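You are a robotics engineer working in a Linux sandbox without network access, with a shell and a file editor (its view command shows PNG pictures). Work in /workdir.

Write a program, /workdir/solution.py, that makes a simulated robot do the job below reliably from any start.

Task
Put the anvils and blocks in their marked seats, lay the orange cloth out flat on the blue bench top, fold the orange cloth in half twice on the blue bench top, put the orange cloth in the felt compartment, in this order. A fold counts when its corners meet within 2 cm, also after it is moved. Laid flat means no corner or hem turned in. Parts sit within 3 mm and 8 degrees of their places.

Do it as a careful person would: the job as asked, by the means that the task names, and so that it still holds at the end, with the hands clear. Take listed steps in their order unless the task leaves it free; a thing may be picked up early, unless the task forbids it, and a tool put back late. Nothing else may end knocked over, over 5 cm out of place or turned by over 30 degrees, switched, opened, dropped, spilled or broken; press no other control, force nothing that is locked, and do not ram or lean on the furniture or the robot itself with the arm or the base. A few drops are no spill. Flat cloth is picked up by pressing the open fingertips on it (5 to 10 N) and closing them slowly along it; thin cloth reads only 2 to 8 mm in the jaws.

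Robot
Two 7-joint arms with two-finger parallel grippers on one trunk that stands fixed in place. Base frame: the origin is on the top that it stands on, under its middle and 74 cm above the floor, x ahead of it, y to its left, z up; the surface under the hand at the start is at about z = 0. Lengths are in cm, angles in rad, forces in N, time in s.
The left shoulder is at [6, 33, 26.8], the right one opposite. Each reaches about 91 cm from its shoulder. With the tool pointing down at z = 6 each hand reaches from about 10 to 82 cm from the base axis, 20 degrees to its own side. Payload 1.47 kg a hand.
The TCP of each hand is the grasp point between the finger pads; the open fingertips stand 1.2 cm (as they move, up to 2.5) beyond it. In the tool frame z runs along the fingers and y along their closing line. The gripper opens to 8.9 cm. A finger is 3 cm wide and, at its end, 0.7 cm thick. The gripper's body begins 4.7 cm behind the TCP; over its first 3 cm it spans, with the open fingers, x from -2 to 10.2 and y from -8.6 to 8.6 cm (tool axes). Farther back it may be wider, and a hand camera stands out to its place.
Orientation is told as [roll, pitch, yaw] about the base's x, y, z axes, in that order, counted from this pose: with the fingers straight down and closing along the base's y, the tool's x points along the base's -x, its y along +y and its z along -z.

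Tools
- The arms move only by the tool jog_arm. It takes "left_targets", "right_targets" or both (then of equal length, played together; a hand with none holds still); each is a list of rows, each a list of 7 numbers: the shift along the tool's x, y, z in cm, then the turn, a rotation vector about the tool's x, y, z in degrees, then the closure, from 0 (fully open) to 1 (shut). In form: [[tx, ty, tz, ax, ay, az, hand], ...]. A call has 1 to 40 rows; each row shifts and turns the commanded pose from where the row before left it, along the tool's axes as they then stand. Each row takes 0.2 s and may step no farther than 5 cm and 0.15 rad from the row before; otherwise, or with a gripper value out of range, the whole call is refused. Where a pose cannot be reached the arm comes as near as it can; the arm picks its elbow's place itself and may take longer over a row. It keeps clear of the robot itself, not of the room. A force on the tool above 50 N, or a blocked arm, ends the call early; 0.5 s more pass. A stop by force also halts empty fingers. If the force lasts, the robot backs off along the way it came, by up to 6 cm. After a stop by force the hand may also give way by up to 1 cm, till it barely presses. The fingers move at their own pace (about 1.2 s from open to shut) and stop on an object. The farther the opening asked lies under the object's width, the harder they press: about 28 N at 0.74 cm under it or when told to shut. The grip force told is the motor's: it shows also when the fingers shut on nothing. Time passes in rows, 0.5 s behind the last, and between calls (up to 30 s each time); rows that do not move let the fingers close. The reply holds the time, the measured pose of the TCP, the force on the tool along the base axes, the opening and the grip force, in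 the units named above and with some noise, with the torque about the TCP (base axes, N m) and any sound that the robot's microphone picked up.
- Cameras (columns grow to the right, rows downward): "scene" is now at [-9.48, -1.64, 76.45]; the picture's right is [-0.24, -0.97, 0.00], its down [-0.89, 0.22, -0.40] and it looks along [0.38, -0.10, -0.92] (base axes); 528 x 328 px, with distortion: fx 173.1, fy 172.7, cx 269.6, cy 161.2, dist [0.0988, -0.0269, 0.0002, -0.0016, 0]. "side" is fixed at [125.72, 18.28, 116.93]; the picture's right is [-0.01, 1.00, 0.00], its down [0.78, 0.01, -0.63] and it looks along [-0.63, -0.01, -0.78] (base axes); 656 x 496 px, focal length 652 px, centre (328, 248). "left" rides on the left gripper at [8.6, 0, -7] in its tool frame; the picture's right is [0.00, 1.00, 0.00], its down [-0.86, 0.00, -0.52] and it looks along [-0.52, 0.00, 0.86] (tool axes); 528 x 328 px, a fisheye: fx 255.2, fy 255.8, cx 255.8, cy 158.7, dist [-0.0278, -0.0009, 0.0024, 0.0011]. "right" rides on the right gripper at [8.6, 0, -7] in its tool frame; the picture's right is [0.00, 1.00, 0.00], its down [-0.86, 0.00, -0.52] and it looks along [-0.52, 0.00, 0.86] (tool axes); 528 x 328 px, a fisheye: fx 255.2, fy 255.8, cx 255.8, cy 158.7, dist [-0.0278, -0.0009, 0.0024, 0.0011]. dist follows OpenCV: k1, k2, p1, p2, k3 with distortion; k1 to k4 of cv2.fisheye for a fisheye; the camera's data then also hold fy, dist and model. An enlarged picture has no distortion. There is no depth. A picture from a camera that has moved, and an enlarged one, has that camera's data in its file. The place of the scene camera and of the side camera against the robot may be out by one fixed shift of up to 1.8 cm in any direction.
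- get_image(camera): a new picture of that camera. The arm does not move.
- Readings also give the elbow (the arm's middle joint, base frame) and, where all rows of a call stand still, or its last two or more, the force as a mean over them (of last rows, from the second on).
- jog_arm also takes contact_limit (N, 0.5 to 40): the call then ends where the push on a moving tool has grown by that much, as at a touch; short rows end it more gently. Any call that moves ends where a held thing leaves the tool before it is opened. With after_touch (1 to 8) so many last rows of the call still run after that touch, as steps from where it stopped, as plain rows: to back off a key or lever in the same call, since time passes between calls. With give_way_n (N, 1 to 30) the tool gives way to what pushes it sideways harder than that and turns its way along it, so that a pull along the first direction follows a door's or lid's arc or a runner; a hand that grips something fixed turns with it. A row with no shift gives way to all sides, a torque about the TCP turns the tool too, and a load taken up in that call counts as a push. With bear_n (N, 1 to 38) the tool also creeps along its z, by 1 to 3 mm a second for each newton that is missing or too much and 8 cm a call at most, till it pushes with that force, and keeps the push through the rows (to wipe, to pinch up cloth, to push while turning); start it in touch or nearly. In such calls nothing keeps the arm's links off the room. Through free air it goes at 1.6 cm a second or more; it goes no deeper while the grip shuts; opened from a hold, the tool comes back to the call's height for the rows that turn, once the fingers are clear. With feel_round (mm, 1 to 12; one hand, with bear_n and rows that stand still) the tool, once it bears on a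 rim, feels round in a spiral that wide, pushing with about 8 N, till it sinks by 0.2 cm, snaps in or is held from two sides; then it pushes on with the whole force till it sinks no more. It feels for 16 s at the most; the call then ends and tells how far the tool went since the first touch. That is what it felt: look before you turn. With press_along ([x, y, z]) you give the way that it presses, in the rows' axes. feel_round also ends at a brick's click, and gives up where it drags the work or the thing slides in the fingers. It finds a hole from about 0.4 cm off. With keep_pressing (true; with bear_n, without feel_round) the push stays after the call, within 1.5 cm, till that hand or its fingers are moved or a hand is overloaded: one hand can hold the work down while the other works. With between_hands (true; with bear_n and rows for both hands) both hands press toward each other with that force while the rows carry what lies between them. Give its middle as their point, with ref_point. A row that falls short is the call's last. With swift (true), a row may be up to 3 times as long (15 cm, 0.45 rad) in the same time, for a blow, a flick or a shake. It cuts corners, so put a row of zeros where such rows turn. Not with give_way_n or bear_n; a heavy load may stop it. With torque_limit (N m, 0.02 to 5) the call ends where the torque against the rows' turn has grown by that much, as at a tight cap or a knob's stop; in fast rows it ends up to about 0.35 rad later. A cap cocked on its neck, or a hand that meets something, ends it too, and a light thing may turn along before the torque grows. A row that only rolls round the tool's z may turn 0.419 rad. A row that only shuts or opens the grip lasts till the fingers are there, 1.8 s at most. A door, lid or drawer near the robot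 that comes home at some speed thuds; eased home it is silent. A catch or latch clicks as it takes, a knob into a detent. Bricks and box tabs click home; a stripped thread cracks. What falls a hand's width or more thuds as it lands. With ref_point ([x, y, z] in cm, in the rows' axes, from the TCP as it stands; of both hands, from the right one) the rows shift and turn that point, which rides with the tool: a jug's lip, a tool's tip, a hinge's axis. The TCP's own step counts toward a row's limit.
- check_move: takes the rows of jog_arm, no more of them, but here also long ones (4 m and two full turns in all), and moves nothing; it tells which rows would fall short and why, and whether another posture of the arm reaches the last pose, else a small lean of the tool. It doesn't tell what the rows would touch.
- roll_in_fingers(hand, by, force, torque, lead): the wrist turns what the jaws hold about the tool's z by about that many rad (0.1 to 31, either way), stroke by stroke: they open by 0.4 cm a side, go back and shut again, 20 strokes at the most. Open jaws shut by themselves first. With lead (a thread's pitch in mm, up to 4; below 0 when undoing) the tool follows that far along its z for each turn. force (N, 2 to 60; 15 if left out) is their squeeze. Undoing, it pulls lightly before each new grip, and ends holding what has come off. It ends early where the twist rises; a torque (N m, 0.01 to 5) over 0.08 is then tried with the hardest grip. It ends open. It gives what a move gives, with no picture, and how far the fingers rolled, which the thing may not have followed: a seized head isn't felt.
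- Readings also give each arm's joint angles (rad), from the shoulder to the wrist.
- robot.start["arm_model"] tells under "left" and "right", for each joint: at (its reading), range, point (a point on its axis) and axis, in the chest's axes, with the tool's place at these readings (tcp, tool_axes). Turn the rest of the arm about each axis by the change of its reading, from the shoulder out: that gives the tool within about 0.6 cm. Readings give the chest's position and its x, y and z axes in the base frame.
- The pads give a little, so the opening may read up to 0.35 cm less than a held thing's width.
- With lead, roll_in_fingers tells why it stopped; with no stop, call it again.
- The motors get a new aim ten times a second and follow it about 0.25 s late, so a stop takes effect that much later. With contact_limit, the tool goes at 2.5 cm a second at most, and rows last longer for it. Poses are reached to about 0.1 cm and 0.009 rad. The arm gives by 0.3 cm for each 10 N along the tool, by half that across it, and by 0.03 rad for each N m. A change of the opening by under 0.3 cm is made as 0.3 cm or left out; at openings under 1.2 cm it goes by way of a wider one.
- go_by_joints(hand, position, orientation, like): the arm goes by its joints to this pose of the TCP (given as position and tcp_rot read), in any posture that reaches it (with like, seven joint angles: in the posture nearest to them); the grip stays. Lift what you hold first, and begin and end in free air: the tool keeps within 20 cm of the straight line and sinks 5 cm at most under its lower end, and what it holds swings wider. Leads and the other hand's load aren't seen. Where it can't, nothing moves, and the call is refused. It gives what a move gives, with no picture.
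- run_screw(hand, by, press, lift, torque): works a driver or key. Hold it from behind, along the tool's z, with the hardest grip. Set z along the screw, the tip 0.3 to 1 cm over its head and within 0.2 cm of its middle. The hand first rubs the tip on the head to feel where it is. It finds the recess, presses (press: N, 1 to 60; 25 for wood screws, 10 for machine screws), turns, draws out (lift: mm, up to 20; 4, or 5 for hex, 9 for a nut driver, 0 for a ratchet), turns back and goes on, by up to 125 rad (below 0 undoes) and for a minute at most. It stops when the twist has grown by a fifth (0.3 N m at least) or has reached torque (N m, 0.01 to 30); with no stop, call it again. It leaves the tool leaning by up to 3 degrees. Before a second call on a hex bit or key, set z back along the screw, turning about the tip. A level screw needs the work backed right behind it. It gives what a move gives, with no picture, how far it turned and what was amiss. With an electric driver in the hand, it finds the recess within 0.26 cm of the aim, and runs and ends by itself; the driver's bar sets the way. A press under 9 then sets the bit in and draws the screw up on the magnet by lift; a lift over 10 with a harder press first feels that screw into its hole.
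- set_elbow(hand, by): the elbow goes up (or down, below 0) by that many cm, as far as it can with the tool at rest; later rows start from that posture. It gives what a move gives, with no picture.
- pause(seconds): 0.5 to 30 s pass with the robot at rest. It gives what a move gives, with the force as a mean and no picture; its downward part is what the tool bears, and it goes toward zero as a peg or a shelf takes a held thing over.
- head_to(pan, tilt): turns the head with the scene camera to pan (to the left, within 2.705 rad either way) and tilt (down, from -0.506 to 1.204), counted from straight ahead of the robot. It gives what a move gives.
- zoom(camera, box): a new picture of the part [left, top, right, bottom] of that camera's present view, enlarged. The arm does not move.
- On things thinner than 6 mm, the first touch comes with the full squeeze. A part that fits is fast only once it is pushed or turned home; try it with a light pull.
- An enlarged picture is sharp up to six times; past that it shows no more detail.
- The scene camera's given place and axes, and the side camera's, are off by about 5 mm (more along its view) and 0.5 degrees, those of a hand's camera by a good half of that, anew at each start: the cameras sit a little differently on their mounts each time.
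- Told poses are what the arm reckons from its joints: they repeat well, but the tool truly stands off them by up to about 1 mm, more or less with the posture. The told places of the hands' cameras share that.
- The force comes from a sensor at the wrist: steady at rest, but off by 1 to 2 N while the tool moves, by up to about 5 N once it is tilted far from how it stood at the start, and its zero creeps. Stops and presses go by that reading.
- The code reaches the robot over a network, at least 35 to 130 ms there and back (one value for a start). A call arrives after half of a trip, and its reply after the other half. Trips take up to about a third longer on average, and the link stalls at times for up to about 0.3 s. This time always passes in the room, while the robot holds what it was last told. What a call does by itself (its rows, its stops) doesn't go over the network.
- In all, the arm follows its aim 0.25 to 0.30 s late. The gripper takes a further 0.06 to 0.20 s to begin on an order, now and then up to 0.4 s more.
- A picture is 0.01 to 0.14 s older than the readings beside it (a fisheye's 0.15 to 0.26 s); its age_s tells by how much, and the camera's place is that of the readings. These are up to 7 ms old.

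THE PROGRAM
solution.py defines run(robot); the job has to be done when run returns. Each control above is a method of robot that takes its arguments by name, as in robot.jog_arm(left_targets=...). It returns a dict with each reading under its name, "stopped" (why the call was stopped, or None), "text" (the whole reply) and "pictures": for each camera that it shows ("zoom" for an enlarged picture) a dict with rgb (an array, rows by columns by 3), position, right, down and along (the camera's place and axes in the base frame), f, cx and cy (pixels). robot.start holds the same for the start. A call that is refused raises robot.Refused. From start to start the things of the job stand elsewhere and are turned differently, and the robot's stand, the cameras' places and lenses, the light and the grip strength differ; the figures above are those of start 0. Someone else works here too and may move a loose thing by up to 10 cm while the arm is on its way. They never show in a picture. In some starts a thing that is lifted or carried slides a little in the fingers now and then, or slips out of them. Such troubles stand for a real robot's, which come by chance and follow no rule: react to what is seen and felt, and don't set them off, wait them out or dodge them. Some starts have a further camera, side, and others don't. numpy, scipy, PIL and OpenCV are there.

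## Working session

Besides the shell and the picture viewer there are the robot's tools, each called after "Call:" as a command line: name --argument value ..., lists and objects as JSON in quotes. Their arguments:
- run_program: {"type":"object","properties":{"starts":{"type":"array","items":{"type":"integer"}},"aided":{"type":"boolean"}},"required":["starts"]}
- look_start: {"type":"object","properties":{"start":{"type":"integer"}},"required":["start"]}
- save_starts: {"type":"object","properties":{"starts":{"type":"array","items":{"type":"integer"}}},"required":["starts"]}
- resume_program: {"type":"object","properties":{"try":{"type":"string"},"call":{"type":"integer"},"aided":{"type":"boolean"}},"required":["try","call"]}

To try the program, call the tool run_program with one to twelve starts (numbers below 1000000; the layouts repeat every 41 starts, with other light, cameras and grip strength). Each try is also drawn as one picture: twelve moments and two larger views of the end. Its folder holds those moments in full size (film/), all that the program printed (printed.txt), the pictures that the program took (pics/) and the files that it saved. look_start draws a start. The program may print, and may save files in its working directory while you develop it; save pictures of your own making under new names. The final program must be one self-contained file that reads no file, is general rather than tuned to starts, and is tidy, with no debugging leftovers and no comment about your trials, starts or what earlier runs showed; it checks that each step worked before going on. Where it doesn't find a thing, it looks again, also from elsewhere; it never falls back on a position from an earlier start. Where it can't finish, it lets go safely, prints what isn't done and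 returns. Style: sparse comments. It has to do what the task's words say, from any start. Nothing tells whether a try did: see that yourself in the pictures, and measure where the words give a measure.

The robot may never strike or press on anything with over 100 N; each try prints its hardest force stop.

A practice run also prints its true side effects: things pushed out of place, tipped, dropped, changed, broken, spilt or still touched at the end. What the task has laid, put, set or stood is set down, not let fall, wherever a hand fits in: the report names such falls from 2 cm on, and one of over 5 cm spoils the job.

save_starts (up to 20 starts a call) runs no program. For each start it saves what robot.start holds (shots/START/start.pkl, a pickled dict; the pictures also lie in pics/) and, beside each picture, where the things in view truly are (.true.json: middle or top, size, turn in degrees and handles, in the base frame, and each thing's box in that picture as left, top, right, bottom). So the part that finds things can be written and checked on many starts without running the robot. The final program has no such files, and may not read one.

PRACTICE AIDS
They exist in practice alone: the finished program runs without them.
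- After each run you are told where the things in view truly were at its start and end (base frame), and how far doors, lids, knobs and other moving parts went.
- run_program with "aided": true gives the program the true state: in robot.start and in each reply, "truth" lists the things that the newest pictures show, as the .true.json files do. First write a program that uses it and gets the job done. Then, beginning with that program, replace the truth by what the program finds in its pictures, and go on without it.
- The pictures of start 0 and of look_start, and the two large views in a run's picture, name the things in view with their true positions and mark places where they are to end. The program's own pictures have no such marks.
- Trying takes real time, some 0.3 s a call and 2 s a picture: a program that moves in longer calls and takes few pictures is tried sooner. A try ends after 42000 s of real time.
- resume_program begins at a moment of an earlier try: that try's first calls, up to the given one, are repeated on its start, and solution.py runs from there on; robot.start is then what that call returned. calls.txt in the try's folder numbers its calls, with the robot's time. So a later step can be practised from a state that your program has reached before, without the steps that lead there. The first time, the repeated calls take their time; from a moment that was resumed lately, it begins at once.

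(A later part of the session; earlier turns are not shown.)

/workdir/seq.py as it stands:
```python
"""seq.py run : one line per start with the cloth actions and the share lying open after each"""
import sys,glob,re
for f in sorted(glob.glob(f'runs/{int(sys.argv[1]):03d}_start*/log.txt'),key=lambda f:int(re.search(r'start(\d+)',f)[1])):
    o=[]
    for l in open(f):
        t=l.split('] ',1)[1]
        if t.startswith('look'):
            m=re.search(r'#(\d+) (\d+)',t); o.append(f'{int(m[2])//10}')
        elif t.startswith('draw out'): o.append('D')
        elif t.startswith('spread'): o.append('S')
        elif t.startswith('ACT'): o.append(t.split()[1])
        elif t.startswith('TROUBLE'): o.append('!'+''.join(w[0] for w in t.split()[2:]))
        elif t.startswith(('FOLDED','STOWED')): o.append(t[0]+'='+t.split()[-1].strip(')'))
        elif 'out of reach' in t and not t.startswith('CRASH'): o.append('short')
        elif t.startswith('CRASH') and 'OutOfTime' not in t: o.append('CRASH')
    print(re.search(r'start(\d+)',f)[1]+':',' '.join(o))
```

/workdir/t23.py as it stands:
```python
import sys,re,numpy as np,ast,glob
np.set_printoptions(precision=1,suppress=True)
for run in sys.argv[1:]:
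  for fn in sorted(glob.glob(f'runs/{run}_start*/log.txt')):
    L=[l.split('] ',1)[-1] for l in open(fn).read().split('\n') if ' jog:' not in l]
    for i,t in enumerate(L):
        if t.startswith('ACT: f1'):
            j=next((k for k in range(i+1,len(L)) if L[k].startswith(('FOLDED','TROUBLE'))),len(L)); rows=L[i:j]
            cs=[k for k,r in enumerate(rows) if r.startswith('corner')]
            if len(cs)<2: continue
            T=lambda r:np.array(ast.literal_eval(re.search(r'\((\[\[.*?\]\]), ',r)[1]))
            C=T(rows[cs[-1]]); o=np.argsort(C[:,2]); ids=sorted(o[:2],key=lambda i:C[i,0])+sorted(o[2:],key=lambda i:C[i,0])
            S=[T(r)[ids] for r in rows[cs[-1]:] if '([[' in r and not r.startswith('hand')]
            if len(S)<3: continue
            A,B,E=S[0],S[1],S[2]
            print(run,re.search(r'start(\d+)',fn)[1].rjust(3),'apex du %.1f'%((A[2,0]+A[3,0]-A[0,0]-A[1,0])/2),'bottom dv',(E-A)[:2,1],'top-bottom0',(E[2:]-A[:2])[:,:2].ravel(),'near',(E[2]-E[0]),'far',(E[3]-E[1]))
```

Call:
run_program --starts '[108,111,88,95,102,104,129,136,143,145,44,48]' --aided true

```text
start 108: the program ran to its end; ended at 880 s after 340 calls; force stops 0; side effects: anvil cloth is still touched; picture: runs/043_start108/film.png
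truly, at the start (base frame, cm): flat anvil middle [47.2, -7.6, 3.2], turned 45.0 degrees; vee anvil middle [38.0, -16.8, 3.5], turned 45.0 degrees; steel hardness block middle [35.4, -25.8, 1.7], turned 51.0 degrees; brass hardness block middle [42.6, -12.2, 2.1], turned 45.0 degrees; orange cloth middle [53.8, 28.4, 2.0], its own corners [[45.9, 27.4, 0.5], [52.7, 37.1, 2.3], [53.2, 32.9, 4.3], [52.6, 17.9, 0.1]], 26% lying open; blue bench top top [31.8, 15.6, 0.0], turned 45.0 degrees; felt compartment top [25.6, 0.5, 1.8], turned 45.0 degrees; anvil case middle [27.6, -1.5, 2.7], turned 45.0 degrees; anvil case work board middle [30.1, -3.9, 1.7], turned 45.0 degrees
truly, at the end (base frame, cm): flat anvil middle [47.2, -7.6, 3.2], turned 45.0 degrees; vee anvil middle [38.0, -16.8, 3.5], turned 45.0 degrees; steel hardness block middle [35.4, -25.8, 1.7], turned 51.0 degrees; brass hardness block middle [42.6, -12.2, 2.1], turned 45.0 degrees; orange cloth middle [60.0, 18.9, 0.2], its own corners [[69.1, 4.2, 0.6], [43.2, 21.3, 0.3], [42.8, 21.1, 0.1], [68.8, 3.9, 0.1]], 51% lying open; blue bench top top [31.8, 15.6, 0.0], turned 45.0 degrees; felt compartment top [25.6, 0.5, 1.8], turned 45.0 degrees; anvil case middle [27.6, -1.5, 2.7], turned 45.0 degrees; anvil case work board middle [30.1, -3.9, 1.7], turned 45.0 degrees
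the cloth did not stay in the fingers; trying again
the cloth did not stay in the fingers; trying again

start 111: the program ran to its end; ended at 947 s after 384 calls; force stops 0; side effects: anvil cloth is still touched; picture: runs/043_start111/film.png
truly, at the start (base frame, cm): flat anvil middle [49.0, -9.6, 3.0], turned 1.0 degrees; vee anvil middle [38.0, -16.8, 3.5], turned 45.0 degrees; steel hardness block middle [35.1, -26.1, 1.6], turned -45.0 degrees; brass hardness block middle [42.6, -12.2, 2.1], turned 45.0 degrees; orange cloth middle [53.6, 28.7, 2.1], its own corners [[46.6, 31.5, 1.6], [58.2, 36.0, 0.1], [54.5, 35.6, 2.3], [49.2, 19.2, 0.1]], 24% lying open; blue bench top top [31.8, 15.6, 0.0], turned 45.0 degrees; felt compartment top [25.6, 0.5, 1.8], turned 45.0 degrees; anvil case middle [27.6, -1.5, 2.7], turned 45.0 degrees; anvil case work board middle [30.1, -3.9, 1.7], turned 45.0 degrees
truly, at the end (base frame, cm): flat anvil middle [49.0, -9.6, 3.0], turned 1.0 degrees; vee anvil middle [38.0, -16.8, 3.5], turned 45.0 degrees; steel hardness block middle [35.1, -26.1, 1.6], turned -45.0 degrees; brass hardness block middle [42.6, -12.2, 2.1], turned 45.0 degrees; orange cloth middle [39.8, 36.6, 24.0], its own corners [[47.2, 48.7, 28.2], [48.0, 40.0, 15.1], [31.8, 31.6, 7.0], [32.7, 28.1, 30.3]], 16% lying open; blue bench top top [31.8, 15.6, 0.0], turned 45.0 degrees; felt compartment top [25.6, 0.5, 1.8], turned 45.0 degrees
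the fingers did not catch the cloth; trying again
the fingers did not catch the cloth; trying again
the fingers did not catch the cloth; trying again
the fingers did not catch the cloth; trying again

start 88: the program ran to its end; ended at 102 s after 56 calls; force stops 0; side effects: anvil cloth is still touched; picture: runs/043_start88/film.png
truly, at the start (base frame, cm): flat anvil middle [48.7, -9.9, 3.0], turned 65.0 degrees; vee anvil middle [38.0, -16.8, 3.5], turned 45.0 degrees; steel hardness block middle [33.4, -21.4, 2.1], turned 45.0 degrees; brass hardness block middle [42.6, -12.2, 2.1], turned 45.0 degrees; orange cloth middle [61.1, 23.1, 2.3], its own corners [[53.0, 24.2, 3.0], [61.9, 31.8, 2.1], [61.1, 28.2, 5.4], [57.2, 14.4, 0.1]], 22% lying open; blue bench top top [31.8, 15.6, 0.0], turned 45.0 degrees; felt compartment top [25.6, 0.5, 1.8], turned 45.0 degrees; anvil case middle [27.6, -1.5, 2.7], turned 45.0 degrees; anvil case work board middle [30.0, -3.9, 1.7], turned 45.0 degrees
truly, at the end (base frame, cm): flat anvil middle [48.7, -9.9, 3.0], turned 65.0 degrees; vee anvil middle [38.0, -16.8, 3.5], turned 45.0 degrees; steel hardness block middle [33.4, -21.4, 2.1], turned 45.0 degrees; brass hardness block middle [42.6, -12.2, 2.1], turned 45.0 degrees; orange cloth middle [31.2, 57.8, 16.2], its own corners [[26.2, 56.8, 4.4], [28.0, 62.9, 13.2], [31.2, 57.3, 12.6], [36.7, 59.2, 3.3]], 14% lying open; blue bench top top [31.8, 15.6, 0.0], turned 45.0 degrees; felt compartment top [25.6, 0.5, 1.8], turned 45.0 degrees
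Stopped: the cloth was not found. Not done: laying the cloth out flat, folding it twice, putting it in the felt compartment.

start 95: the program ran to its end; ended at 937 s after 382 calls; force stops 0; side effects: anvil cloth is still touched; picture: runs/043_start95/film.png
truly, at the start (base frame, cm): flat anvil middle [52.7, -8.3, 1.8], turned -35.0 degrees; vee anvil middle [37.6, -21.6, 3.3], turned -105.0 degrees; steel hardness block middle [30.8, -25.4, 1.6], turned -67.0 degrees; brass hardness block middle [44.5, -13.4, 2.1], turned 139.0 degrees; orange cloth middle [53.4, 25.9, 2.2], its own corners [[46.0, 26.8, 1.1], [56.4, 34.9, 1.1], [52.7, 29.6, 6.4], [51.9, 15.5, 0.1]], 24% lying open; blue bench top top [31.8, 15.6, 0.0], turned 45.0 degrees; felt compartment top [25.6, 0.5, 1.8], turned 45.0 degrees; anvil case middle [27.6, -1.5, 2.7], turned 45.0 degrees; anvil case work board middle [30.1, -3.9, 1.7], turned 45.0 degrees
truly, at the end (base frame, cm): flat anvil middle [52.7, -8.3, 1.8], turned -35.0 degrees; vee anvil middle [37.6, -21.6, 3.3], turned -105.0 degrees; steel hardness block middle [30.8, -25.4, 1.6], turned -67.0 degrees; brass hardness block middle [44.5, -13.4, 2.1], turned 139.0 degrees; orange cloth middle [52.2, 28.3, 1.2], its own corners [[62.5, 23.9, 0.1], [50.4, 12.6, 1.2], [40.9, 20.2, 0.1], [52.8, 44.1, 0.1]], 48% lying open; blue bench top top [31.8, 15.6, 0.0], turned 45.0 degrees; felt compartment top [25.6, 0.5, 1.8], turned 45.0 degrees; anvil case middle [27.6, -1.5, 2.7], turned 45.0 degrees; anvil case work board middle [30.1, -3.9, 1.7], turned 45.0 degrees
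the fingers did not catch the cloth; trying again
the fingers did not catch the cloth; trying again

start 102: the program ran to its end; ended at 969 s after 392 calls; force stops 0; side effects: anvil cloth is still touched; picture: runs/043_start102/film.png
truly, at the start (base frame, cm): flat anvil middle [52.4, -8.6, 1.8], turned 168.0 degrees; vee anvil middle [39.7, -19.1, 3.4], turned -10.0 degrees; steel hardness block middle [35.1, -26.5, 1.6], turned 167.0 degrees; brass hardness block middle [42.6, -12.2, 2.1], turned 45.0 degrees; orange cloth middle [54.9, 24.3, 1.9], its own corners [[48.7, 21.3, 2.5], [54.1, 32.1, 0.1], [56.1, 32.3, 0.5], [52.5, 14.4, 0.1]], 27% lying open; blue bench top top [31.8, 15.6, 0.0], turned 45.0 degrees; felt compartment top [25.6, 0.5, 1.8], turned 45.0 degrees; anvil case middle [27.6, -1.5, 2.7], turned 45.0 degrees; anvil case work board middle [30.1, -3.9, 1.7], turned 45.0 degrees
truly, at the end (base frame, cm): flat anvil middle [52.4, -8.6, 1.8], turned 168.0 degrees; vee anvil middle [39.7, -19.1, 3.4], turned -10.0 degrees; steel hardness block middle [35.1, -26.5, 1.6], turned 167.0 degrees; brass hardness block middle [42.6, -12.2, 2.1], turned 45.0 degrees; orange cloth middle [52.8, 33.7, 1.5], its own corners [[62.2, 22.3, 1.3], [49.9, 44.9, 0.3], [51.5, 43.8, 0.0], [61.3, 26.4, 0.1]], 30% lying open; blue bench top top [31.8, 15.6, 0.0], turned 45.0 degrees; felt compartment top [25.6, 0.5, 1.8], turned 45.0 degrees; anvil case middle [27.6, -1.5, 2.7], turned 45.0 degrees; anvil case work board middle [30.1, -3.9, 1.7], turned 45.0 degrees
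the fingers did not catch the cloth; trying again
the cloth did not stay in the fingers; trying again
the right hand did not get to the bench's edge; trying again
the fingers did not catch the cloth; trying again
the fingers did not catch the cloth; trying again
the fingers did not catch the cloth; trying again

start 104: the program ran to its end; ended at 921 s after 375 calls; force stops 0; side effects: none; picture: runs/043_start104/film.png
truly, at the start (base frame, cm): flat anvil middle [45.7, -16.2, 1.6], turned 62.0 degrees; vee anvil middle [30.9, -23.8, 3.5], turned 45.0 degrees; steel hardness block middle [26.2, -29.5, 2.1], turned 12.0 degrees; brass hardness block middle [38.8, -20.4, 2.1], turned 39.0 degrees; orange cloth middle [51.7, 15.5, 2.2], its own corners [[44.2, 17.2, 0.4], [56.2, 23.8, 1.3], [50.1, 22.5, 4.5], [49.0, 7.4, 0.1]], 23% lying open; blue bench top top [24.7, 8.5, 0.0], turned 45.0 degrees; felt compartment top [18.6, -6.5, 1.8], turned 45.0 degrees; anvil case middle [20.6, -8.6, 2.7], turned 45.0 degrees; anvil case work board middle [23.0, -11.0, 1.7], turned 45.0 degrees
truly, at the end (base frame, cm): flat anvil middle [45.7, -16.2, 1.6], turned 62.0 degrees; vee anvil middle [30.9, -23.8, 3.5], turned 45.0 degrees; steel hardness block middle [26.2, -29.5, 2.1], turned 12.0 degrees; brass hardness block middle [38.8, -20.4, 2.1], turned 39.0 degrees; orange cloth middle [51.1, 24.2, 0.3], its own corners [[29.3, 23.2, 0.1], [52.5, 2.6, 0.1], [72.1, 25.8, 0.1], [51.5, 43.3, 0.1]], 89% lying open; blue bench top top [24.7, 8.5, 0.0], turned 45.0 degrees; felt compartment top [18.6, -6.5, 1.8], turned 45.0 degrees; anvil case middle [20.6, -8.6, 2.7], turned 45.0 degrees; anvil case work board middle [23.0, -11.0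, 1.7], turned 45.0 degrees
the fingers did not catch the cloth; trying again
the fingers did not catch the cloth; trying again
the fingers did not catch the cloth; trying again
the fingers did not catch the cloth; trying again
the fingers did not catch the cloth; trying again
the fingers did not catch the cloth; trying again
the fingers did not catch the cloth; trying again
the fingers did not catch the cloth; trying again

start 129: the program ran to its end; ended at 986 s after 397 calls; force stops 0; side effects: anvil cloth is still touched; picture: runs/043_start129/film.png
truly, at the start (base frame, cm): flat anvil middle [48.7, -9.9, 3.0], turned 65.0 degrees; vee anvil middle [38.0, -16.8, 3.5], turned 45.0 degrees; steel hardness block middle [33.4, -21.4, 2.1], turned 45.0 degrees; brass hardness block middle [42.6, -12.2, 2.1], turned 45.0 degrees; orange cloth middle [61.1, 23.1, 2.3], its own corners [[53.0, 24.2, 3.0], [61.9, 31.8, 2.1], [61.1, 28.2, 5.4], [57.2, 14.4, 0.1]], 22% lying open; blue bench top top [31.8, 15.6, 0.0], turned 45.0 degrees; felt compartment top [25.6, 0.5, 1.8], turned 45.0 degrees; anvil case middle [27.6, -1.5, 2.7], turned 45.0 degrees; anvil case work board middle [30.0, -3.9, 1.7], turned 45.0 degrees
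truly, at the end (base frame, cm): flat anvil middle [48.7, -9.9, 3.0], turned 65.0 degrees; vee anvil middle [38.0, -16.8, 3.5], turned 45.0 degrees; steel hardness block middle [33.4, -21.4, 2.1], turned 45.0 degrees; brass hardness block middle [42.6, -12.2, 2.1], turned 45.0 degrees; orange cloth middle [54.8, 5.2, 26.0], its own corners [[67.3, 6.6, 36.2], [54.7, 0.7, 11.2], [54.2, 2.1, 9.0], [56.5, 9.4, 24.2]], 11% lying open; blue bench top top [31.8, 15.6, 0.0], turned 45.0 degrees; felt compartment top [25.6, 0.5, 1.8], turned 45.0 degrees; anvil case middle [27.6, -1.5, 2.7], turned 45.0 degrees; anvil case work board middle [30.0, -3.9, 1.7], turned 45.0 degrees
the cloth's corners do not meet; trying again
the fingers did not catch the cloth; trying again

start 136: the program ran to its end; ended at 934 s after 376 calls; force stops 0; side effects: anvil cloth is still touched; picture: runs/043_start136/film.png
truly, at the start (base frame, cm): flat anvil middle [52.7, -8.3, 1.8], turned -35.0 degrees; vee anvil middle [37.6, -21.6, 3.3], turned -105.0 degrees; steel hardness block middle [30.8, -25.4, 1.6], turned -67.0 degrees; brass hardness block middle [44.5, -13.4, 2.1], turned 139.0 degrees; orange cloth middle [53.4, 25.9, 2.2], its own corners [[46.0, 26.8, 1.1], [56.4, 34.9, 1.1], [52.7, 29.6, 6.4], [51.9, 15.5, 0.1]], 24% lying open; blue bench top top [31.8, 15.6, 0.0], turned 45.0 degrees; felt compartment top [25.6, 0.5, 1.8], turned 45.0 degrees; anvil case middle [27.6, -1.5, 2.7], turned 45.0 degrees; anvil case work board middle [30.1, -3.9, 1.7], turned 45.0 degrees
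truly, at the end (base frame, cm): flat anvil middle [52.7, -8.3, 1.8], turned -35.0 degrees; vee anvil middle [37.6, -21.6, 3.3], turned -105.0 degrees; steel hardness block middle [30.8, -25.4, 1.6], turned -67.0 degrees; brass hardness block middle [44.5, -13.4, 2.1], turned 139.0 degrees; orange cloth middle [51.3, 26.9, 0.4], its own corners [[32.2, 27.1, 0.0], [53.2, 37.9, 1.0], [68.5, 26.7, 0.1], [54.9, 10.0, 1.4]], 67% lying open; blue bench top top [31.8, 15.6, 0.0], turned 45.0 degrees; felt compartment top [25.6, 0.5, 1.8], turned 45.0 degrees; anvil case work board middle [30.1, -3.9, 1.7], turned 45.0 degrees; anvil case middle [27.6, -1.5, 2.7], turned 45.0 degrees
the cloth's layers do not lie evenly; trying again
the right hand did not get to the bench's edge; trying again
the fingers did not catch the cloth; trying again
the fingers did not catch the cloth; trying again
the fingers did not catch the cloth; trying again
the fingers did not catch the cloth; trying again

start 143: the program ran to its end; ended at 941 s after 389 calls; force stops 0; side effects: anvil cloth is still touched; picture: runs/043_start143/film.png
truly, at the start (base frame, cm): flat anvil middle [52.4, -8.6, 1.8], turned 168.0 degrees; vee anvil middle [39.7, -19.1, 3.4], turned -10.0 degrees; steel hardness block middle [35.1, -26.5, 1.6], turned 167.0 degrees; brass hardness block middle [42.6, -12.2, 2.1], turned 45.0 degrees; orange cloth middle [54.9, 24.3, 1.9], its own corners [[48.7, 21.3, 2.5], [54.1, 32.1, 0.1], [56.1, 32.3, 0.5], [52.5, 14.4, 0.1]], 27% lying open; blue bench top top [31.8, 15.6, 0.0], turned 45.0 degrees; felt compartment top [25.6, 0.5, 1.8], turned 45.0 degrees; anvil case middle [27.6, -1.5, 2.7], turned 45.0 degrees; anvil case work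 board middle [30.1, -3.9, 1.7], turned 45.0 degrees
truly, at the end (base frame, cm): flat anvil middle [52.4, -8.6, 1.8], turned 168.0 degrees; vee anvil middle [39.7, -19.1, 3.4], turned -10.0 degrees; steel hardness block middle [35.1, -26.5, 1.6], turned 167.0 degrees; brass hardness block middle [42.6, -12.2, 2.1], turned 45.0 degrees; orange cloth middle [51.8, 24.9, 0.4], its own corners [[43.3, 23.5, 3.1], [43.6, 23.8, 2.7], [42.2, 22.5, 0.1], [42.5, 22.8, 1.3]], 24% lying open; blue bench top top [31.8, 15.6, 0.0], turned 45.0 degrees; felt compartment top [25.6, 0.5, 1.8], turned 45.0 degrees; anvil case middle [27.6, -1.5, 2.7], turned 45.0 degrees; anvil case work board middle [30.1, -3.9, 1.7], turned 45.0 degrees
the fingers did not catch the cloth; trying again
the fingers did not catch the cloth; trying again

start 145: the program ran to its end; ended at 971 s after 413 calls; force stops 0; side effects: none; picture: runs/043_start145/film.png
truly, at the start (base frame, cm): flat anvil middle [45.7, -16.2, 1.6], turned 62.0 degrees; vee anvil middle [30.9, -23.8, 3.5], turned 45.0 degrees; steel hardness block middle [26.2, -29.5, 2.1], turned 12.0 degrees; brass hardness block middle [38.8, -20.4, 2.1], turned 39.0 degrees; orange cloth middle [51.7, 15.5, 2.2], its own corners [[44.2, 17.2, 0.4], [56.2, 23.8, 1.3], [50.1, 22.5, 4.5], [49.0, 7.4, 0.1]], 23% lying open; blue bench top top [24.7, 8.5, 0.0], turned 45.0 degrees; felt compartment top [18.6, -6.5, 1.8], turned 45.0 degrees; anvil case middle [20.6, -8.6, 2.7], turned 45.0 degrees; anvil case work board middle [23.0, -11.0, 1.7], turned 45.0 degrees
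truly, at the end (base frame, cm): flat anvil middle [45.7, -16.2, 1.6], turned 62.0 degrees; vee anvil middle [30.9, -23.8, 3.5], turned 45.0 degrees; steel hardness block middle [26.2, -29.5, 2.1], turned 12.0 degrees; brass hardness block middle [38.8, -20.4, 2.1], turned 39.0 degrees; orange cloth middle [59.8, 18.4, 0.3], its own corners [[42.8, 20.8, 0.2], [43.0, 20.9, 0.1], [68.8, 3.5, 0.1], [68.4, 3.9, 1.1]], 50% lying open; blue bench top top [24.7, 8.5, 0.0], turned 45.0 degrees; felt compartment top [18.6, -6.5, 1.8], turned 45.0 degrees
the fingers did not catch the cloth; trying again
the cloth's layers do not lie evenly; trying again
the cloth's corners do not meet; trying again
the cloth's layers do not lie evenly; trying again
the fingers did not catch the cloth; trying again

start 44: the program ran to its end; ended at 942 s after 386 calls; force stops 0; side effects: none; picture: runs/043_start44/film.png
truly, at the start (base frame, cm): flat anvil middle [47.2, -7.6, 3.2], turned 45.0 degrees; vee anvil middle [39.2, -14.1, 3.4], turned 114.0 degrees; steel hardness block middle [32.4, -26.0, 1.8], turned -83.0 degrees; brass hardness block middle [46.1, -15.9, 1.5], turned 129.0 degrees; orange cloth middle [57.9, 18.9, 2.3], its own corners [[50.8, 20.7, 1.8], [59.0, 27.8, 0.1], [56.1, 25.2, 0.2], [58.7, 9.3, 0.1]], 22% lying open; blue bench top top [31.8, 15.6, 0.0], turned 45.0 degrees; felt compartment top [25.6, 0.5, 1.8], turned 45.0 degrees; anvil case middle [27.6, -1.5, 2.7], turned 45.0 degrees; anvil case work board middle [30.0, -3.9, 1.7], turned 45.0 degrees
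truly, at the end (base frame, cm): flat anvil middle [47.2, -7.6, 3.2], turned 45.0 degrees; vee anvil middle [39.2, -14.1, 3.4], turned 114.0 degrees; steel hardness block middle [32.4, -26.0, 1.8], turned -83.0 degrees; brass hardness block middle [46.1, -15.9, 1.5], turned 130.0 degrees; orange cloth middle [51.0, 28.6, 0.4], its own corners [[44.3, 35.9, 0.1], [49.6, 47.5, 0.1], [72.0, 27.5, 0.2], [48.8, 7.4, 1.1]], 81% lying open; blue bench top top [31.8, 15.6, 0.0], turned 45.0 degrees; felt compartment top [25.6, 0.5, 1.8], turned 45.0 degrees; anvil case middle [27.6, -1.5, 2.7], turned 45.0 degrees; anvil case work board middle [30.0, -3.9, 1.7], turned 45.0 degrees
the fingers did not catch the cloth; trying again
the fingers did not catch the cloth; trying again

start 48: the program ran to its end; ended at 910 s after 371 calls; force stops 0; side effects: anvil cloth is still touched; picture: runs/043_start48/film.png
truly, at the start (base frame, cm): flat anvil middle [51.6, -9.6, 1.8], turned 12.0 degrees; vee anvil middle [39.2, -20.1, 3.4], turned -50.0 degrees; steel hardness block middle [33.4, -21.4, 2.1], turned 45.0 degrees; brass hardness block middle [44.7, -12.7, 2.1], turned -130.0 degrees; orange cloth middle [65.9, 21.5, 2.2], its own corners [[58.5, 21.8, 0.7], [69.7, 29.6, 2.3], [66.0, 25.4, 5.8], [64.1, 7.4, 0.1]], 26% lying open; blue bench top top [31.8, 15.6, 0.0], turned 45.0 degrees; felt compartment top [25.6, 0.5, 1.8], turned 45.0 degrees; anvil case middle [27.6, -1.5, 2.7], turned 45.0 degrees; anvil case work board middle [30.0, -3.9, 1.7], turned 45.0 degrees
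truly, at the end (base frame, cm): flat anvil middle [51.6, -9.6, 1.8], turned 12.0 degrees; vee anvil middle [39.2, -20.1, 3.4], turned -50.0 degrees; steel hardness block middle [33.4, -21.4, 2.1], turned 45.0 degrees; brass hardness block middle [44.7, -12.7, 2.1], turned -130.0 degrees; orange cloth middle [59.9, 18.5, 0.3], its own corners [[42.7, 20.7, 0.3], [42.9, 20.6, 0.1], [69.3, 4.6, 0.1], [68.5, 3.8, 0.4]], 49% lying open; blue bench top top [31.8, 15.6, 0.0], turned 45.0 degrees; felt compartment top [25.6, 0.5, 1.8], turned 45.0 degrees; anvil case middle [27.6, -1.5, 2.7], turned 45.0 degrees; anvil case work board middle [30.0, -3.9, 1.7], turned 45.0 degrees
the fingers did not catch the cloth; trying again
the fingers did not catch the cloth; trying again
the cloth's corners do not meet; trying again
```

```bash
cd /workdir; python seq.py 43; python t23.py 043; grep -h "cant:" runs/043_start108/log.txt
```

```text
44: 21 D 30 D 49 R+ 67 R+ 89 He 87 He 97 f1 47 F=0.73 f2 49 F=0.73 !fdnctc 48 D 34 R- 59 R+ 95 f1 48 F=1.08 f2 49 F=1.04 23 F=1.3 st 23 F=1.22 i 24 F=1.18 S=1.18 DONE 26 D 41 R- 61 R+ 73 R- 94 He 97 f1 49 F=0.85 f2 49 F=0.97 !fdnctc 49 D
48: 23 D 33 D 32 R- 32 R+ !fdnctc 33 R+ 66 D 38 R- 36 R- 35 R- 38 R+ 66 R- 77 H- 69 D 60 R+ 73 R- 74 He 59 R- !fdnctc 60 R- 92 i 95 f1 48 F=0.71 f2 48 F=0.73 i !ccdnm 24 D 23 R- 53 R+ 63 R- 93 i 95 f1 47 F=1.14 f2
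88: 21 D 137 121 136 136 135 135 135 134 CRASH DONE
95: 22 D 35 R- 92 f1 48 F=0.41 f2 48 F=0.41 24 F=0.83 st 25 F=0.79 i 24 F=1.07 S=1.07 DONE 26 D 25 R+ 44 R- 82 He 88 He 95 f1 49 F=0.88 f2 49 F=0.86 !fdnctc 49 D 53 R+ 54 R- 68 R+ 82 H- !fdnctc 83 He 84 H- 91 i 91 He 92 He 87 He 87 D 53 R+e
102: 25 D 33 R+ !fdnctc 32 R- !cdnsitf 37 38 R- 53 R+ 85 H- 95 i 95 f1 47 F=0.71 f2 47 F=0.71 short !rhdngttbe 47 D 41 R+ 46 R- 35 R+e !fdnctc 37 R+e 56 R- 92 92 He 93 He 95 f1 49 F=1.24 f2 49 F=1.18 !fdnctc 49 D 53 R- 66 R+ 88 H- 93 i 93 He 90 i 91 He 96 f1 49 F=0.61 f2 49 F=0.62 !fdnctc 49 D
104: 22 D 50 R- 42 R+ 42 D 36 R+ 32 D 31 R- 61 R+ 78 He 91 i 93 He 97 f1 49 F=0.66 f2 49 F=0.64 !fdnctc 49 D 44 R- 62 R+ 65 D 55 R+ !fdnctc 56 R+ !fdnctc 55 R- !fdnctc 57 R- !fdnctc 58 R- !fdnctc 55 D 59 R- 58 R+ !fdnctc 60 R+ 73 R- 75 He 89 He !fdnctc 88 He 82 He
108: 25 D 41 D 45 R+ 38 D !cdnsitf 17 D 27 D 30 R- 66 R+ 75 He 76 He 75 He 68 R- !cdnsitf 39 41 R- 72 R+ 82 He 77 He 74 He 82 D 39 R+ 74 H- 81 He 80 H- 93 i i 93 He 92 He 96 f1 49 F=0.71 f2
111: 23 D 45 R+ 39 R- 88 He 94 He 97 f1 49 F=0.94 f2 49 F=0.94 24 F=1.91 st 24 F=1.83 i 24 F=1.75 S=1.75 DONE 26 D 41 R+ 52 R- !fdnctc 52 R- 79 He 96 i 97 He 97 f1 48 F=0.75 f2 49 F=0.84 !fdnctc 49 D 40 D 36 R+ 48 R- !fdnctc 48 R- 33 D !fdnctc 34 R+ 50 R+ 42 R-
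129: 21 D 32 R+ 87 He 86 He 92 He 97 f1 45 F=1.24 f2 46 F=1.39 23 F=1.81 st 23 F=1.61 i 23 F=1.96 S=1.96 DONE 25 D 50 R- 91 i i 93 He 79 He 73 D 58 R- 75 He 93 i i 93 He 97 f1 i !ccdnm 48 R- 94 i i 95 He 97 i 98 f1 49 F=0.77 f2 50 F=0.85 !fdnctc 49 D
136: 22 D 36 R- 82 He 92 He 95 f1 43 F=0.65 !cldnle 43 R- 89 i 89 He 97 f1 47 F=0.51 f2 47 F=0.51 short !rhdngttbe 47 D 47 R- !fdnctc 44 R- !fdnctc 43 R+ !fdnctc 43 R- !fdnctc 43 D 37 R- 45 R+ 47 R- 49 R+ 81 He 89 H- 94 i i 94 He 92 i 96 He 94 95 He 90 He 93 93 D 52 R+ 47 R+e 72 R+
143: 25 D 35 R+ 61 R- 90 i 91 He 97 f1 49 F=0.33 f2 49 F=0.33 !fdnctc 49 D 33 R+ 35 R- 84 He 95 f1 47 F=0.62 f2 48 F=0.66 !fdnctc 48 D 61 R+ 73 R+ 78 He 76 He 67 R- 94 He 90 90 He 80 He 84 He 96 f1 48 F=0.95 f2 49 F=0.92
145: 22 D 43 R- 59 R+ 90 90 H- !fdnctc 93 f1 43 F=1.58 !cldnle 44 R- 92 He 88 He 95 i 95 He 98 f1 i !ccdnm 45 R- 91 He 97 f1 44 F=1.1 !cldnle 44 R- 91 He 92 H- 97 f1 49 F=0.54 f2 49 F=0.5 !fdnctc 49 D 32 R+ 47 R- 77 He 85 He 94 94 He 93 He 97 f1 47 F=1.12 f2 48 F=1.15
043 102 apex du 1.0 bottom dv [-0.6  0.1] top-bottom0 [-0.1 -0.3  0.7 -0.4] near [0.2 0.3 0.1] far [ 0.5 -0.5  0.1]
043 102 apex du -1.0 bottom dv [-1.2 -1.4] top-bottom0 [-0.8 -0.6  0.1 -0.6] near [-1.   0.6 -0.1] far [-0.4  0.8  0.8]
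043 102 apex du -0.6 bottom dv [-0.8 -1. ] top-bottom0 [-0.3 -0.4  0.2 -0.5] near [-0.4  0.4  0.1] far [-0.2  0.5  0.1]
043 104 apex du -0.0 bottom dv [-0.5 -0.7] top-bottom0 [ 0.1 -0.4 -0.1 -0.6] near [-0.2  0.1  0.2] far [-0.6  0.1  0.3]
043 108 apex du 0.8 bottom dv [-0.7 -1.7] top-bottom0 [ 0.2 -0.3  0.4 -1.2] near [0.4 0.4 0.2] far [0.1 0.5 0.5]
043 111 apex du -0.6 bottom dv [-0.1 -0.5] top-bottom0 [-0.2 -0.4  0.1 -0.7] near [-0.1 -0.3  0. ] far [ 0.  -0.2  0.9]
043 111 apex du -0.2 bottom dv [-0.2 -0.2] top-bottom0 [-0.2 -0.8  0.3 -0.2] near [-0.1 -0.6  0.4] far [0.1 0.  0.1]
043 129 apex du -1.3 bottom dv [ 0.3 -0.8] top-bottom0 [ 0.  -0.1 -0.8 -1.9] near [ 0.1 -0.4  0.5] far [-0.6 -1.1  0. ]
043 129 apex du -0.5 bottom dv [-0.3 -0.3] top-bottom0 [ 0.  -0.7 -1.8  1.3] near [ 0.1 -0.4  0.2] far [-1.8  1.6  0.2]
043 129 apex du 0.7 bottom dv [-1.2 -1.3] top-bottom0 [ 0.4 -0.6  0.2 -0.7] near [0.5 0.6 0.1] far [-0.1  0.6  0.5]
043 136 apex du 1.0 bottom dv [-0.2  0.4] top-bottom0 [ 0.2 -0.7  0.  -0.2] near [ 0.1 -0.5  0.1] far [-0.1 -0.6  0.1]
043 136 apex du -0.5 bottom dv [-0.5 -0.1] top-bottom0 [-0.2 -0.4 -0.1 -0.5] near [-0.4  0.1  0.2] far [-0.4 -0.4  0.1]
043 143 apex du 0.9 bottom dv [-0.4 -0.5] top-bottom0 [ 0.2 -0.4  0.3 -0.2] near [0.3 0.  0.1] far [0.2 0.3 0.1]
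043 143 apex du -0.6 bottom dv [ 0.2 -0.7] top-bottom0 [ 0.3  0.  -0.2 -0.4] near [ 0.4 -0.2  0.2] far [-0.5  0.3  0.3]
043 143 apex du 0.5 bottom dv [-0.1  0. ] top-bottom0 [-0.3  0.1  0.6 -0.5] near [-0.2  0.2  0.9] far [ 0.1 -0.5  0. ]
043 145 apex du 0.9 bottom dv [-3.5 -0.3] top-bottom0 [ 0.9 -2.   0.5  0.2] near [0.2 1.5 0.5] far [0.4 0.5 0. ]
043 145 apex du -1.1 bottom dv [ 0.2 -0.3] top-bottom0 [ 0.3 -0.1 -0.4  4.1] near [ 0.1 -0.3  0.3] far [-0.7  4.4 -0.4]
043 145 apex du -0.8 bottom dv [-0.5  0.7] top-bottom0 [ 0.2  0.3 -0.3 -0.1] near [0.  0.8 0.2] far [-0.8 -0.8  0. ]
043 145 apex du 0.4 bottom dv [-2.1 -0.7] top-bottom0 [ 0.2 -1.7  0.4 -0.2] near [0.2 0.4 0. ] far [0.2 0.5 0. ]
043 145 apex du -0.4 bottom dv [ 0.  -0.2] top-bottom0 [-0.1 -0.2 -0.3 -0.1] near [-0.1 -0.2  0. ] far [-0.5  0.1  1. ]
043  44 apex du -0.4 bottom dv [ 0.4 -0.7] top-bottom0 [ 0.1 -0.3  0.  -0.9] near [ 0.2 -0.7  0.1] far [-0.1 -0.2  0. ]
043  44 apex du -2.0 bottom dv [ 0.  -0.2] top-bottom0 [-0.3  0.  -0.5 -0.4] near [-0.3  0.   0.1] far [-0.8 -0.2  0.8]
043  44 apex du -0.5 bottom dv [-0.5 -0.8] top-bottom0 [-0.4 -0.1  0.  -0.5] near [-0.5  0.4  0.6] far [-0.3  0.3  0.1]
043  48 apex du -0.8 bottom dv [ 0.1 -1. ] top-bottom0 [-0.9 -0.4  0.5 -1.2] near [-0.5 -0.5  0.1] far [ 0.1 -0.2  0.5]
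043  48 apex du -0.0 bottom dv [-0.1  0.2] top-bottom0 [-0.2 -0.2  0.2 -0.8] near [-0.2 -0.1  0.2] far [ 0.  -1.   0.4]
043  95 apex du -0.3 bottom dv [-0.1 -0.6] top-bottom0 [ 0.1 -0.2 -0.2 -0.8] near [ 0.1 -0.1  0. ] far [-0.3 -0.2  0.1]
043  95 apex du 0.2 bottom dv [-1.2 -1.1] top-bottom0 [-0.2 -0.5  0.3 -0.3] near [-0.4  0.7  0.3] far [-0.2  0.8  0.1]
[851 2646] cant: 0.01
```

```bash
cd /workdir; for s in 44 95 102 104 111 129 143 145 48; do echo "== $s"; grep -v " jog:" runs/043_start$s/log.txt | awk '/ACT: f2/{p=1} /ACT: [DRHs]|TROUBLE|front/{if(p&&/TROUBLE/)print substr($0,1,80); p=0} p&&/clasped|closed|pinched|down:|peek|edge/{print substr($0,1,150)}' | awk '/edge/{n=0} {n++; if(n<=7)print}' | head -14; done
```

```text
== 44
[280 911] down: {'left': (([-0.3,  0.6,  1.4]), ([-0.03, -0.1 , -0.01]))} [np.float64(-0.3)]
[292 934] edge: -26.85 [ 32.68 -25.87   0.  ] 10.86 15.65 5.37
[309 950] down: {'left': (([-0.4,  0.5,  2.1]), ([-0.07, -0.01, -0.01]))} [np.float64(-0.1)]
[314 974] clasped: 0.21 [1.  0.5 0.8]
[321 1007] peek: #31 [ 32.37 -24.27   0.  ] ([[25.9, 6.3, 0.2], [26.6, 6.7, 0.1], [33.3, -22.0, 3.7], [33.7, -23.0, 3.4]], 3.7, 0.49)
[326 1031] down: {'left': (([-0.3,  0.7,  2.8]), ([ 0.09, -0.06,  0.  ]))} [np.float64(-0.3)]
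[329 1040] closed: 3.10 [(0.0, 5.5)]
[330 1045] pinched: [0.0] [0.01]
[494 1519] edge: -26.80 [ 32.91 -25.71   0.  ] 11.05 15.41 5.49
[511 1535] down: {'left': (([-0.6,  0.4,  1.8]), ([-0.06, -0.02, -0.02]))} [np.float64(-0.3)]
[517 1558] clasped: 0.21 [1.2 0.4 0.6]
[524 1586] peek: #53 [ 32.62 -24.23   0.  ] ([[26.4, 6.6, 0.2], [26.4, 6.3, 0.1], [33.6, -22.1, 3.6], [33.5, -22.0, 3.8]], 3.8, 0.49)
[529 1613] down: {'left': (([-0.6,  0.7,  3.2]), ([ 0.09, -0.06,  0.01]))} [np.float64(-0.4)]
[531 1625] closed: 3.10 [(0.23, 5.8)]
== 95
[154 443] down: {'left': (([0. , 0.4, 1.5]), ([ 0.04, -0.06,  0.  ]))} [np.float64(0.0)]
[162 463] edge: -26.95 [ 32.91 -26.16   0.  ] 11.65 15.68 5.25
[179 485] down: {'left': (([0.2, 0. , 1.5]), ([-0.01, -0.02,  0.  ]))} [np.float64(-0.1)]
[185 515] clasped: 0.20 [0.  0.4 0.2]
[191 546] peek: #19 [ 32.56 -24.45   0.  ] ([[33.8, -22.4, 3.5], [33.8, -22.5, 3.6], [26.1, 5.9, 0.1], [26.2, 6.0, 0.1]], 3.6, 0.49)
[197 569] down: {'left': (([-0.4,  0.4,  3.4]), ([ 0.08, -0.  ,  0.01]))} [np.float64(0.6)]
[199 584] closed: 3.10 [(0.2, 7.4)]
[200 590] pinched: [0.2] [0.01]
[525 1632] edge: -26.95 [ 32.7  -26.31   0.  ] 11.25 15.80 5.08
[542 1650] down: {'left': (([-1.2,  0.2,  2.3]), ([-0.14,  0.07, -0.  ]))} [np.float64(0.2)]
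[548 1669] clasped: 0.20 [ 0.4  0.5 -0.7]
[554 1702] peek: #67 [ 32.32 -24.43   0.  ] ([[27.0, 6.5, 0.5], [26.4, 6.1, 0.2], [33.5, -22.3, 3.5], [34.1, -23.1, 3.2]], 3.5, 0.5)
[560 1724] down: {'left': (([-1.2,  0.1,  3.6]), ([ 0.01, -0.06,  0.01]))} [np.float64(-0.1)]
[562 1737] closed: 3.10 [(0.0, 6.6)]
== 102
[269 838] down: {'left': (([0. , 0.1, 1.7]), ([0.03, 0.04, 0.  ]))} [np.float64(0.1)]
[278 859] edge: -26.70 [ 40.85 -25.04   0.  ] 36.10 15.25 7.94
[284 864] TROUBLE: the right hand did not get to the bench's edge
[563 1716] down: {'left': (([ 0.3, -0.4,  1.9]), ([-0.  ,  0.04,  0.01]))} [np.float64(-0.4)]
[571 1738] edge: -26.70 [ 32.81 -25.45   0.  ] 11.23 15.83 5.65
[588 1752] down: {'left': (([ 0.3, -0.4,  0.5]), ([0.09, 0.01, 0.01]))} [np.float64(-0.5)]
[593 1770] clasped: 0.19 [0.1 0.  2.1]
[600 1797] peek: #63 [ 32.55 -24.13   0.  ] ([[33.2, -22.2, 3.9], [26.4, 6.1, 0.2], [26.7, 7.3, 0.1], [33.7, -22.1, 3.4]], 3.9, 0.49)
[605 1815] down: {'left': (([-0.4, -0.5,  2.5]), ([0.01, 0.04, 0.02]))} [np.float64(-0.5)]
[608 1826] closed: 3.10 [(0.0, 5.4)]
[609 1830] pinched: [0.0] [0.0]
[891 2511] edge: -26.65 [ 32.96 -25.48   0.  ] 11.21 15.79 5.57
[907 2524] down: {'left': (([-0.3, -0.1,  2.6]), ([ 0.15, -0.01,  0.01]))} [np.float64(-0.6)]
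[913 2542] clasped: 0.19 [ 0.1 -0.5  0.5]
== 104
[401 1293] down: {'left': (([-0.5,  0.2,  2.2]), ([ 0.02,  0.03, -0.01]))} [np.float64(-0.3)]
[409 1313] edge: -27.05 [ 42.94 -26.03   0.  ] 11.66 15.79 5.42
[425 1329] down: {'left': (([0.1, 0.5, 2.3]), ([ 0.01, -0.08,  0.01]))} [np.float64(-0.1)]
[431 1352] clasped: 0.20 [ 1.7  0.2 -1.2]
[438 1384] peek: #44 [ 42.62 -24.48   0.  ] ([[43.5, -22.1, 3.8], [36.6, 6.3, 0.1], [36.8, 6.4, 0.4], [43.7, -22.2, 3.6]], 3.8, 0.5)
[443 1408] down: {'left': (([0.4, 0.3, 2.3]), ([ 0.11,  0.  , -0.01]))} [np.float64(0.1)]
[446 1419] closed: 3.10 [(0.0, 6.5)]
[448 1429] pinched: [0.0] [0.0]
== 111
[250 764] down: {'left': (([ 0.1, -0.1,  2.8]), ([ 0.08, -0.01,  0.  ]))} [np.float64(0.2)]
[259 785] edge: -26.70 [ 32.66 -25.92   0.  ] 10.93 15.78 5.22
[276 801] down: {'left': (([0.4, 0.3, 1.4]), ([-0.02, -0.11,  0.  ]))} [np.float64(0.0)]
[281 824] clasped: 0.20 [0.1 0.2 0. ]
[288 858] peek: #28 [ 32.32 -24.17   0.  ] ([[33.5, -22.1, 3.5], [33.5, -22.6, 3.7], [26.5, 7.3, 0.1], [26.8, 7.3, 0.1]], 3.7, 0.5)
[293 883] down: {'left': (([-0.5,  0.8,  3.9]), ([ 0.16, -0.03,  0.02]))} [np.float64(0.6)]
[295 897] closed: 3.10 [(0.2, 6.7)]
[297 905] pinched: [0.2] [0.01]
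[648 1919] edge: -26.70 [ 32.82 -25.94   0.  ] 10.84 15.76 5.19
[666 1934] down: {'left': (([-0.7,  0. ,  2.9]), ([ 0.05,  0.  , -0.01]))} [np.float64(-0.2)]
[672 1950] clasped: 0.20 [0.4 0.  0. ]
[678 1975] peek: #78 [ 32.48 -24.17   0.  ] ([[26.5, 7.0, 0.5], [27.3, 7.1, 0.1], [33.5, -22.1, 3.8], [33.8, -22.8, 3.7]], 3.8, 0.49)
[683 1996] down: {'left': (([-0.9,  0.7,  3.8]), ([ 0.11, -0.05,  0.01]))} [np.float64(-0.3)]
[686 2006] closed: 3.10 [(0.0, 5.4)]
== 129
[248 785] down: {'left': (([-0.4,  0. ,  2.3]), ([ 0.01, -0.  ,  0.  ]))} [np.float64(-0.2)]
[257 805] edge: -26.65 [ 32.65 -25.78   0.  ] 10.30 15.33 5.31
[275 826] down: {'left': (([-0.6,  0.1,  2.6]), ([ 0.04, -0.  , -0.01]))} [np.float64(-0.2)]
[280 850] clasped: 0.20 [-2.1 -1.   1.7]
[287 884] peek: #28 [ 32.35 -24.12   0.  ] ([[26.7, 6.1, 0.1], [34.2, -22.2, 2.8], [33.7, -22.4, 3.6], [26.2, 5.8, 0.6]], 3.6, 0.46)
[292 912] down: {'left': (([-0.3,  0.3,  2.5]), ([ 0.06, -0.05, -0.  ]))} [np.float64(-0.2)]
[295 925] closed: 3.10 [(0.39, 6.3)]
[297 934] pinched: [0.2] [0.0]
[916 2543] edge: -26.60 [ 32.72 -26.04   0.  ] 11.60 15.86 5.07
[933 2557] down: {'left': (([ 0.1, -0.1,  1.2]), ([0.01, 0.01, 0.  ]))} [np.float64(-0.4)]
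[938 2573] clasped: 0.20 [-1.7 -1.   3.3]
[945 2601] peek: #105 [ 32.34 -24.15   0.  ] ([[33.9, -22.5, 3.2], [27.3, 6.6, 0.2], [26.7, 7.0, 0.1], [33.4, -21.9, 3.7]], 3.7, 0.5)
[950 2622] down: {'left': (([-0.8,  0.3,  2.5]), ([ 0.04, -0.08,  0.  ]))} [np.float64(-0.4)]
[953 2634] closed: 3.10 [(0.0, 5.1)]
== 143
[223 655] down: {'left': (([-0.7,  0. ,  2.4]), ([-0.05, -0.06,  0.01]))} [np.float64(0.0)]
[231 675] edge: -26.85 [ 32.8  -25.85   0.  ] 10.92 15.76 5.41
[248 690] down: {'left': (([-0.9,  0. ,  1.7]), ([-0.14,  0.05,  0.01]))} [np.float64(-0.2)]
[253 713] clasped: 0.21 [-0.3  0.2 -0.9]
[260 746] peek: #26 [ 32.5  -24.29   0.  ] ([[26.6, 6.8, 0.1], [26.7, 6.4, 0.2], [34.1, -23.0, 3.4], [33.7, -22.1, 3.5]], 3.5, 0.5)
[265 771] down: {'left': (([-0.7, -0.1,  2.8]), ([ 0.02, -0.01,  0.01]))} [np.float64(-0.2)]
[267 785] closed: 3.10 [(0.13, 5.7)]
[269 792] pinched: [0.08] [0.0]
[460 1400] edge: -26.85 [ 32.64 -26.14   0.  ] 12.23 15.77 5.19
[477 1417] down: {'left': (([-0.4, -0.5,  1.3]), ([-0.1 ,  0.07, -0.01]))} [np.float64(-0.2)]
[483 1435] clasped: 0.21 [ 0.5  0.6 -0.7]
[489 1463] peek: #51 [ 32.26 -24.37   0.  ] ([[33.4, -22.1, 3.7], [26.4, 6.4, 0.1], [26.2, 6.0, 0.3], [33.8, -22.7, 3.4]], 3.7, 0.49)
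[495 1487] down: {'left': (([-0.9,  0. ,  2.1]), ([-0.04, -0.02, -0.01]))} [np.float64(-0.8)]
[497 1499] closed: 3.10 [(0.08, 4.5)]
== 145
[625 1844] down: {'left': (([-0.9, -0.3,  3.2]), ([-0.08,  0.01,  0.01]))} [np.float64(-0.1)]
[637 1863] edge: -26.50 [ 42.31 -25.43   0.  ] 10.37 15.78 5.53
[655 1879] down: {'left': (([-1.4, -0.3,  2.9]), ([-0.06,  0.11, -0.  ]))} [np.float64(0.1)]
[661 1894] clasped: 0.19 [ 0.4  1.1 -0.2]
[667 1919] peek: #80 [ 42.04 -23.98   0.  ] ([[36.5, 6.8, 0.2], [43.2, -21.9, 3.7], [43.6, -22.9, 3.5], [36.8, 6.7, 0.3]], 3.7, 0.5)
[673 1938] down: {'left': (([-1.2,  0.1,  3.3]), ([-0.01, -0.12,  0.02]))} [np.float64(-0.2)]
[675 1947] closed: 3.10 [(0.15, 6.4)]
[676 1952] pinched: [0.08] [0.0]
[964 2697] edge: -26.30 [ 42.54 -25.26   0.  ] 10.22 15.50 5.49
== 48
[629 1994] down: {'left': (([-0.5,  0. ,  1.7]), ([-0.04, -0.07, -0.  ]))} [np.float64(0.5)]
[638 2011] edge: -26.40 [ 34.69 -26.27   0.  ] 18.53 15.60 5.08
[655 2023] down: {'left': (([-0.4,  0.1,  1.7]), ([-0.07,  0.02,  0.  ]))} [np.float64(0.3)]
[660 2040] clasped: 0.20 [-0.4 -0.6  0.9]
[667 2069] peek: #64 [ 34.09 -24.46   0.  ] ([[35.3, -22.7, 3.2], [35.2, -22.8, 3.5], [23.7, 5.6, 0.2], [24.4, 5.3, 0.1]], 3.5, 0.49)
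[673 2090] down: {'left': (([-1.1, -0.1,  3.5]), ([-0.02, -0.06,  0.01]))} [np.float64(0.4)]
[675 2102] closed: 3.10 [(0.59, 5.9)]
[677 2110] pinched: [0.2] [0.0]
```

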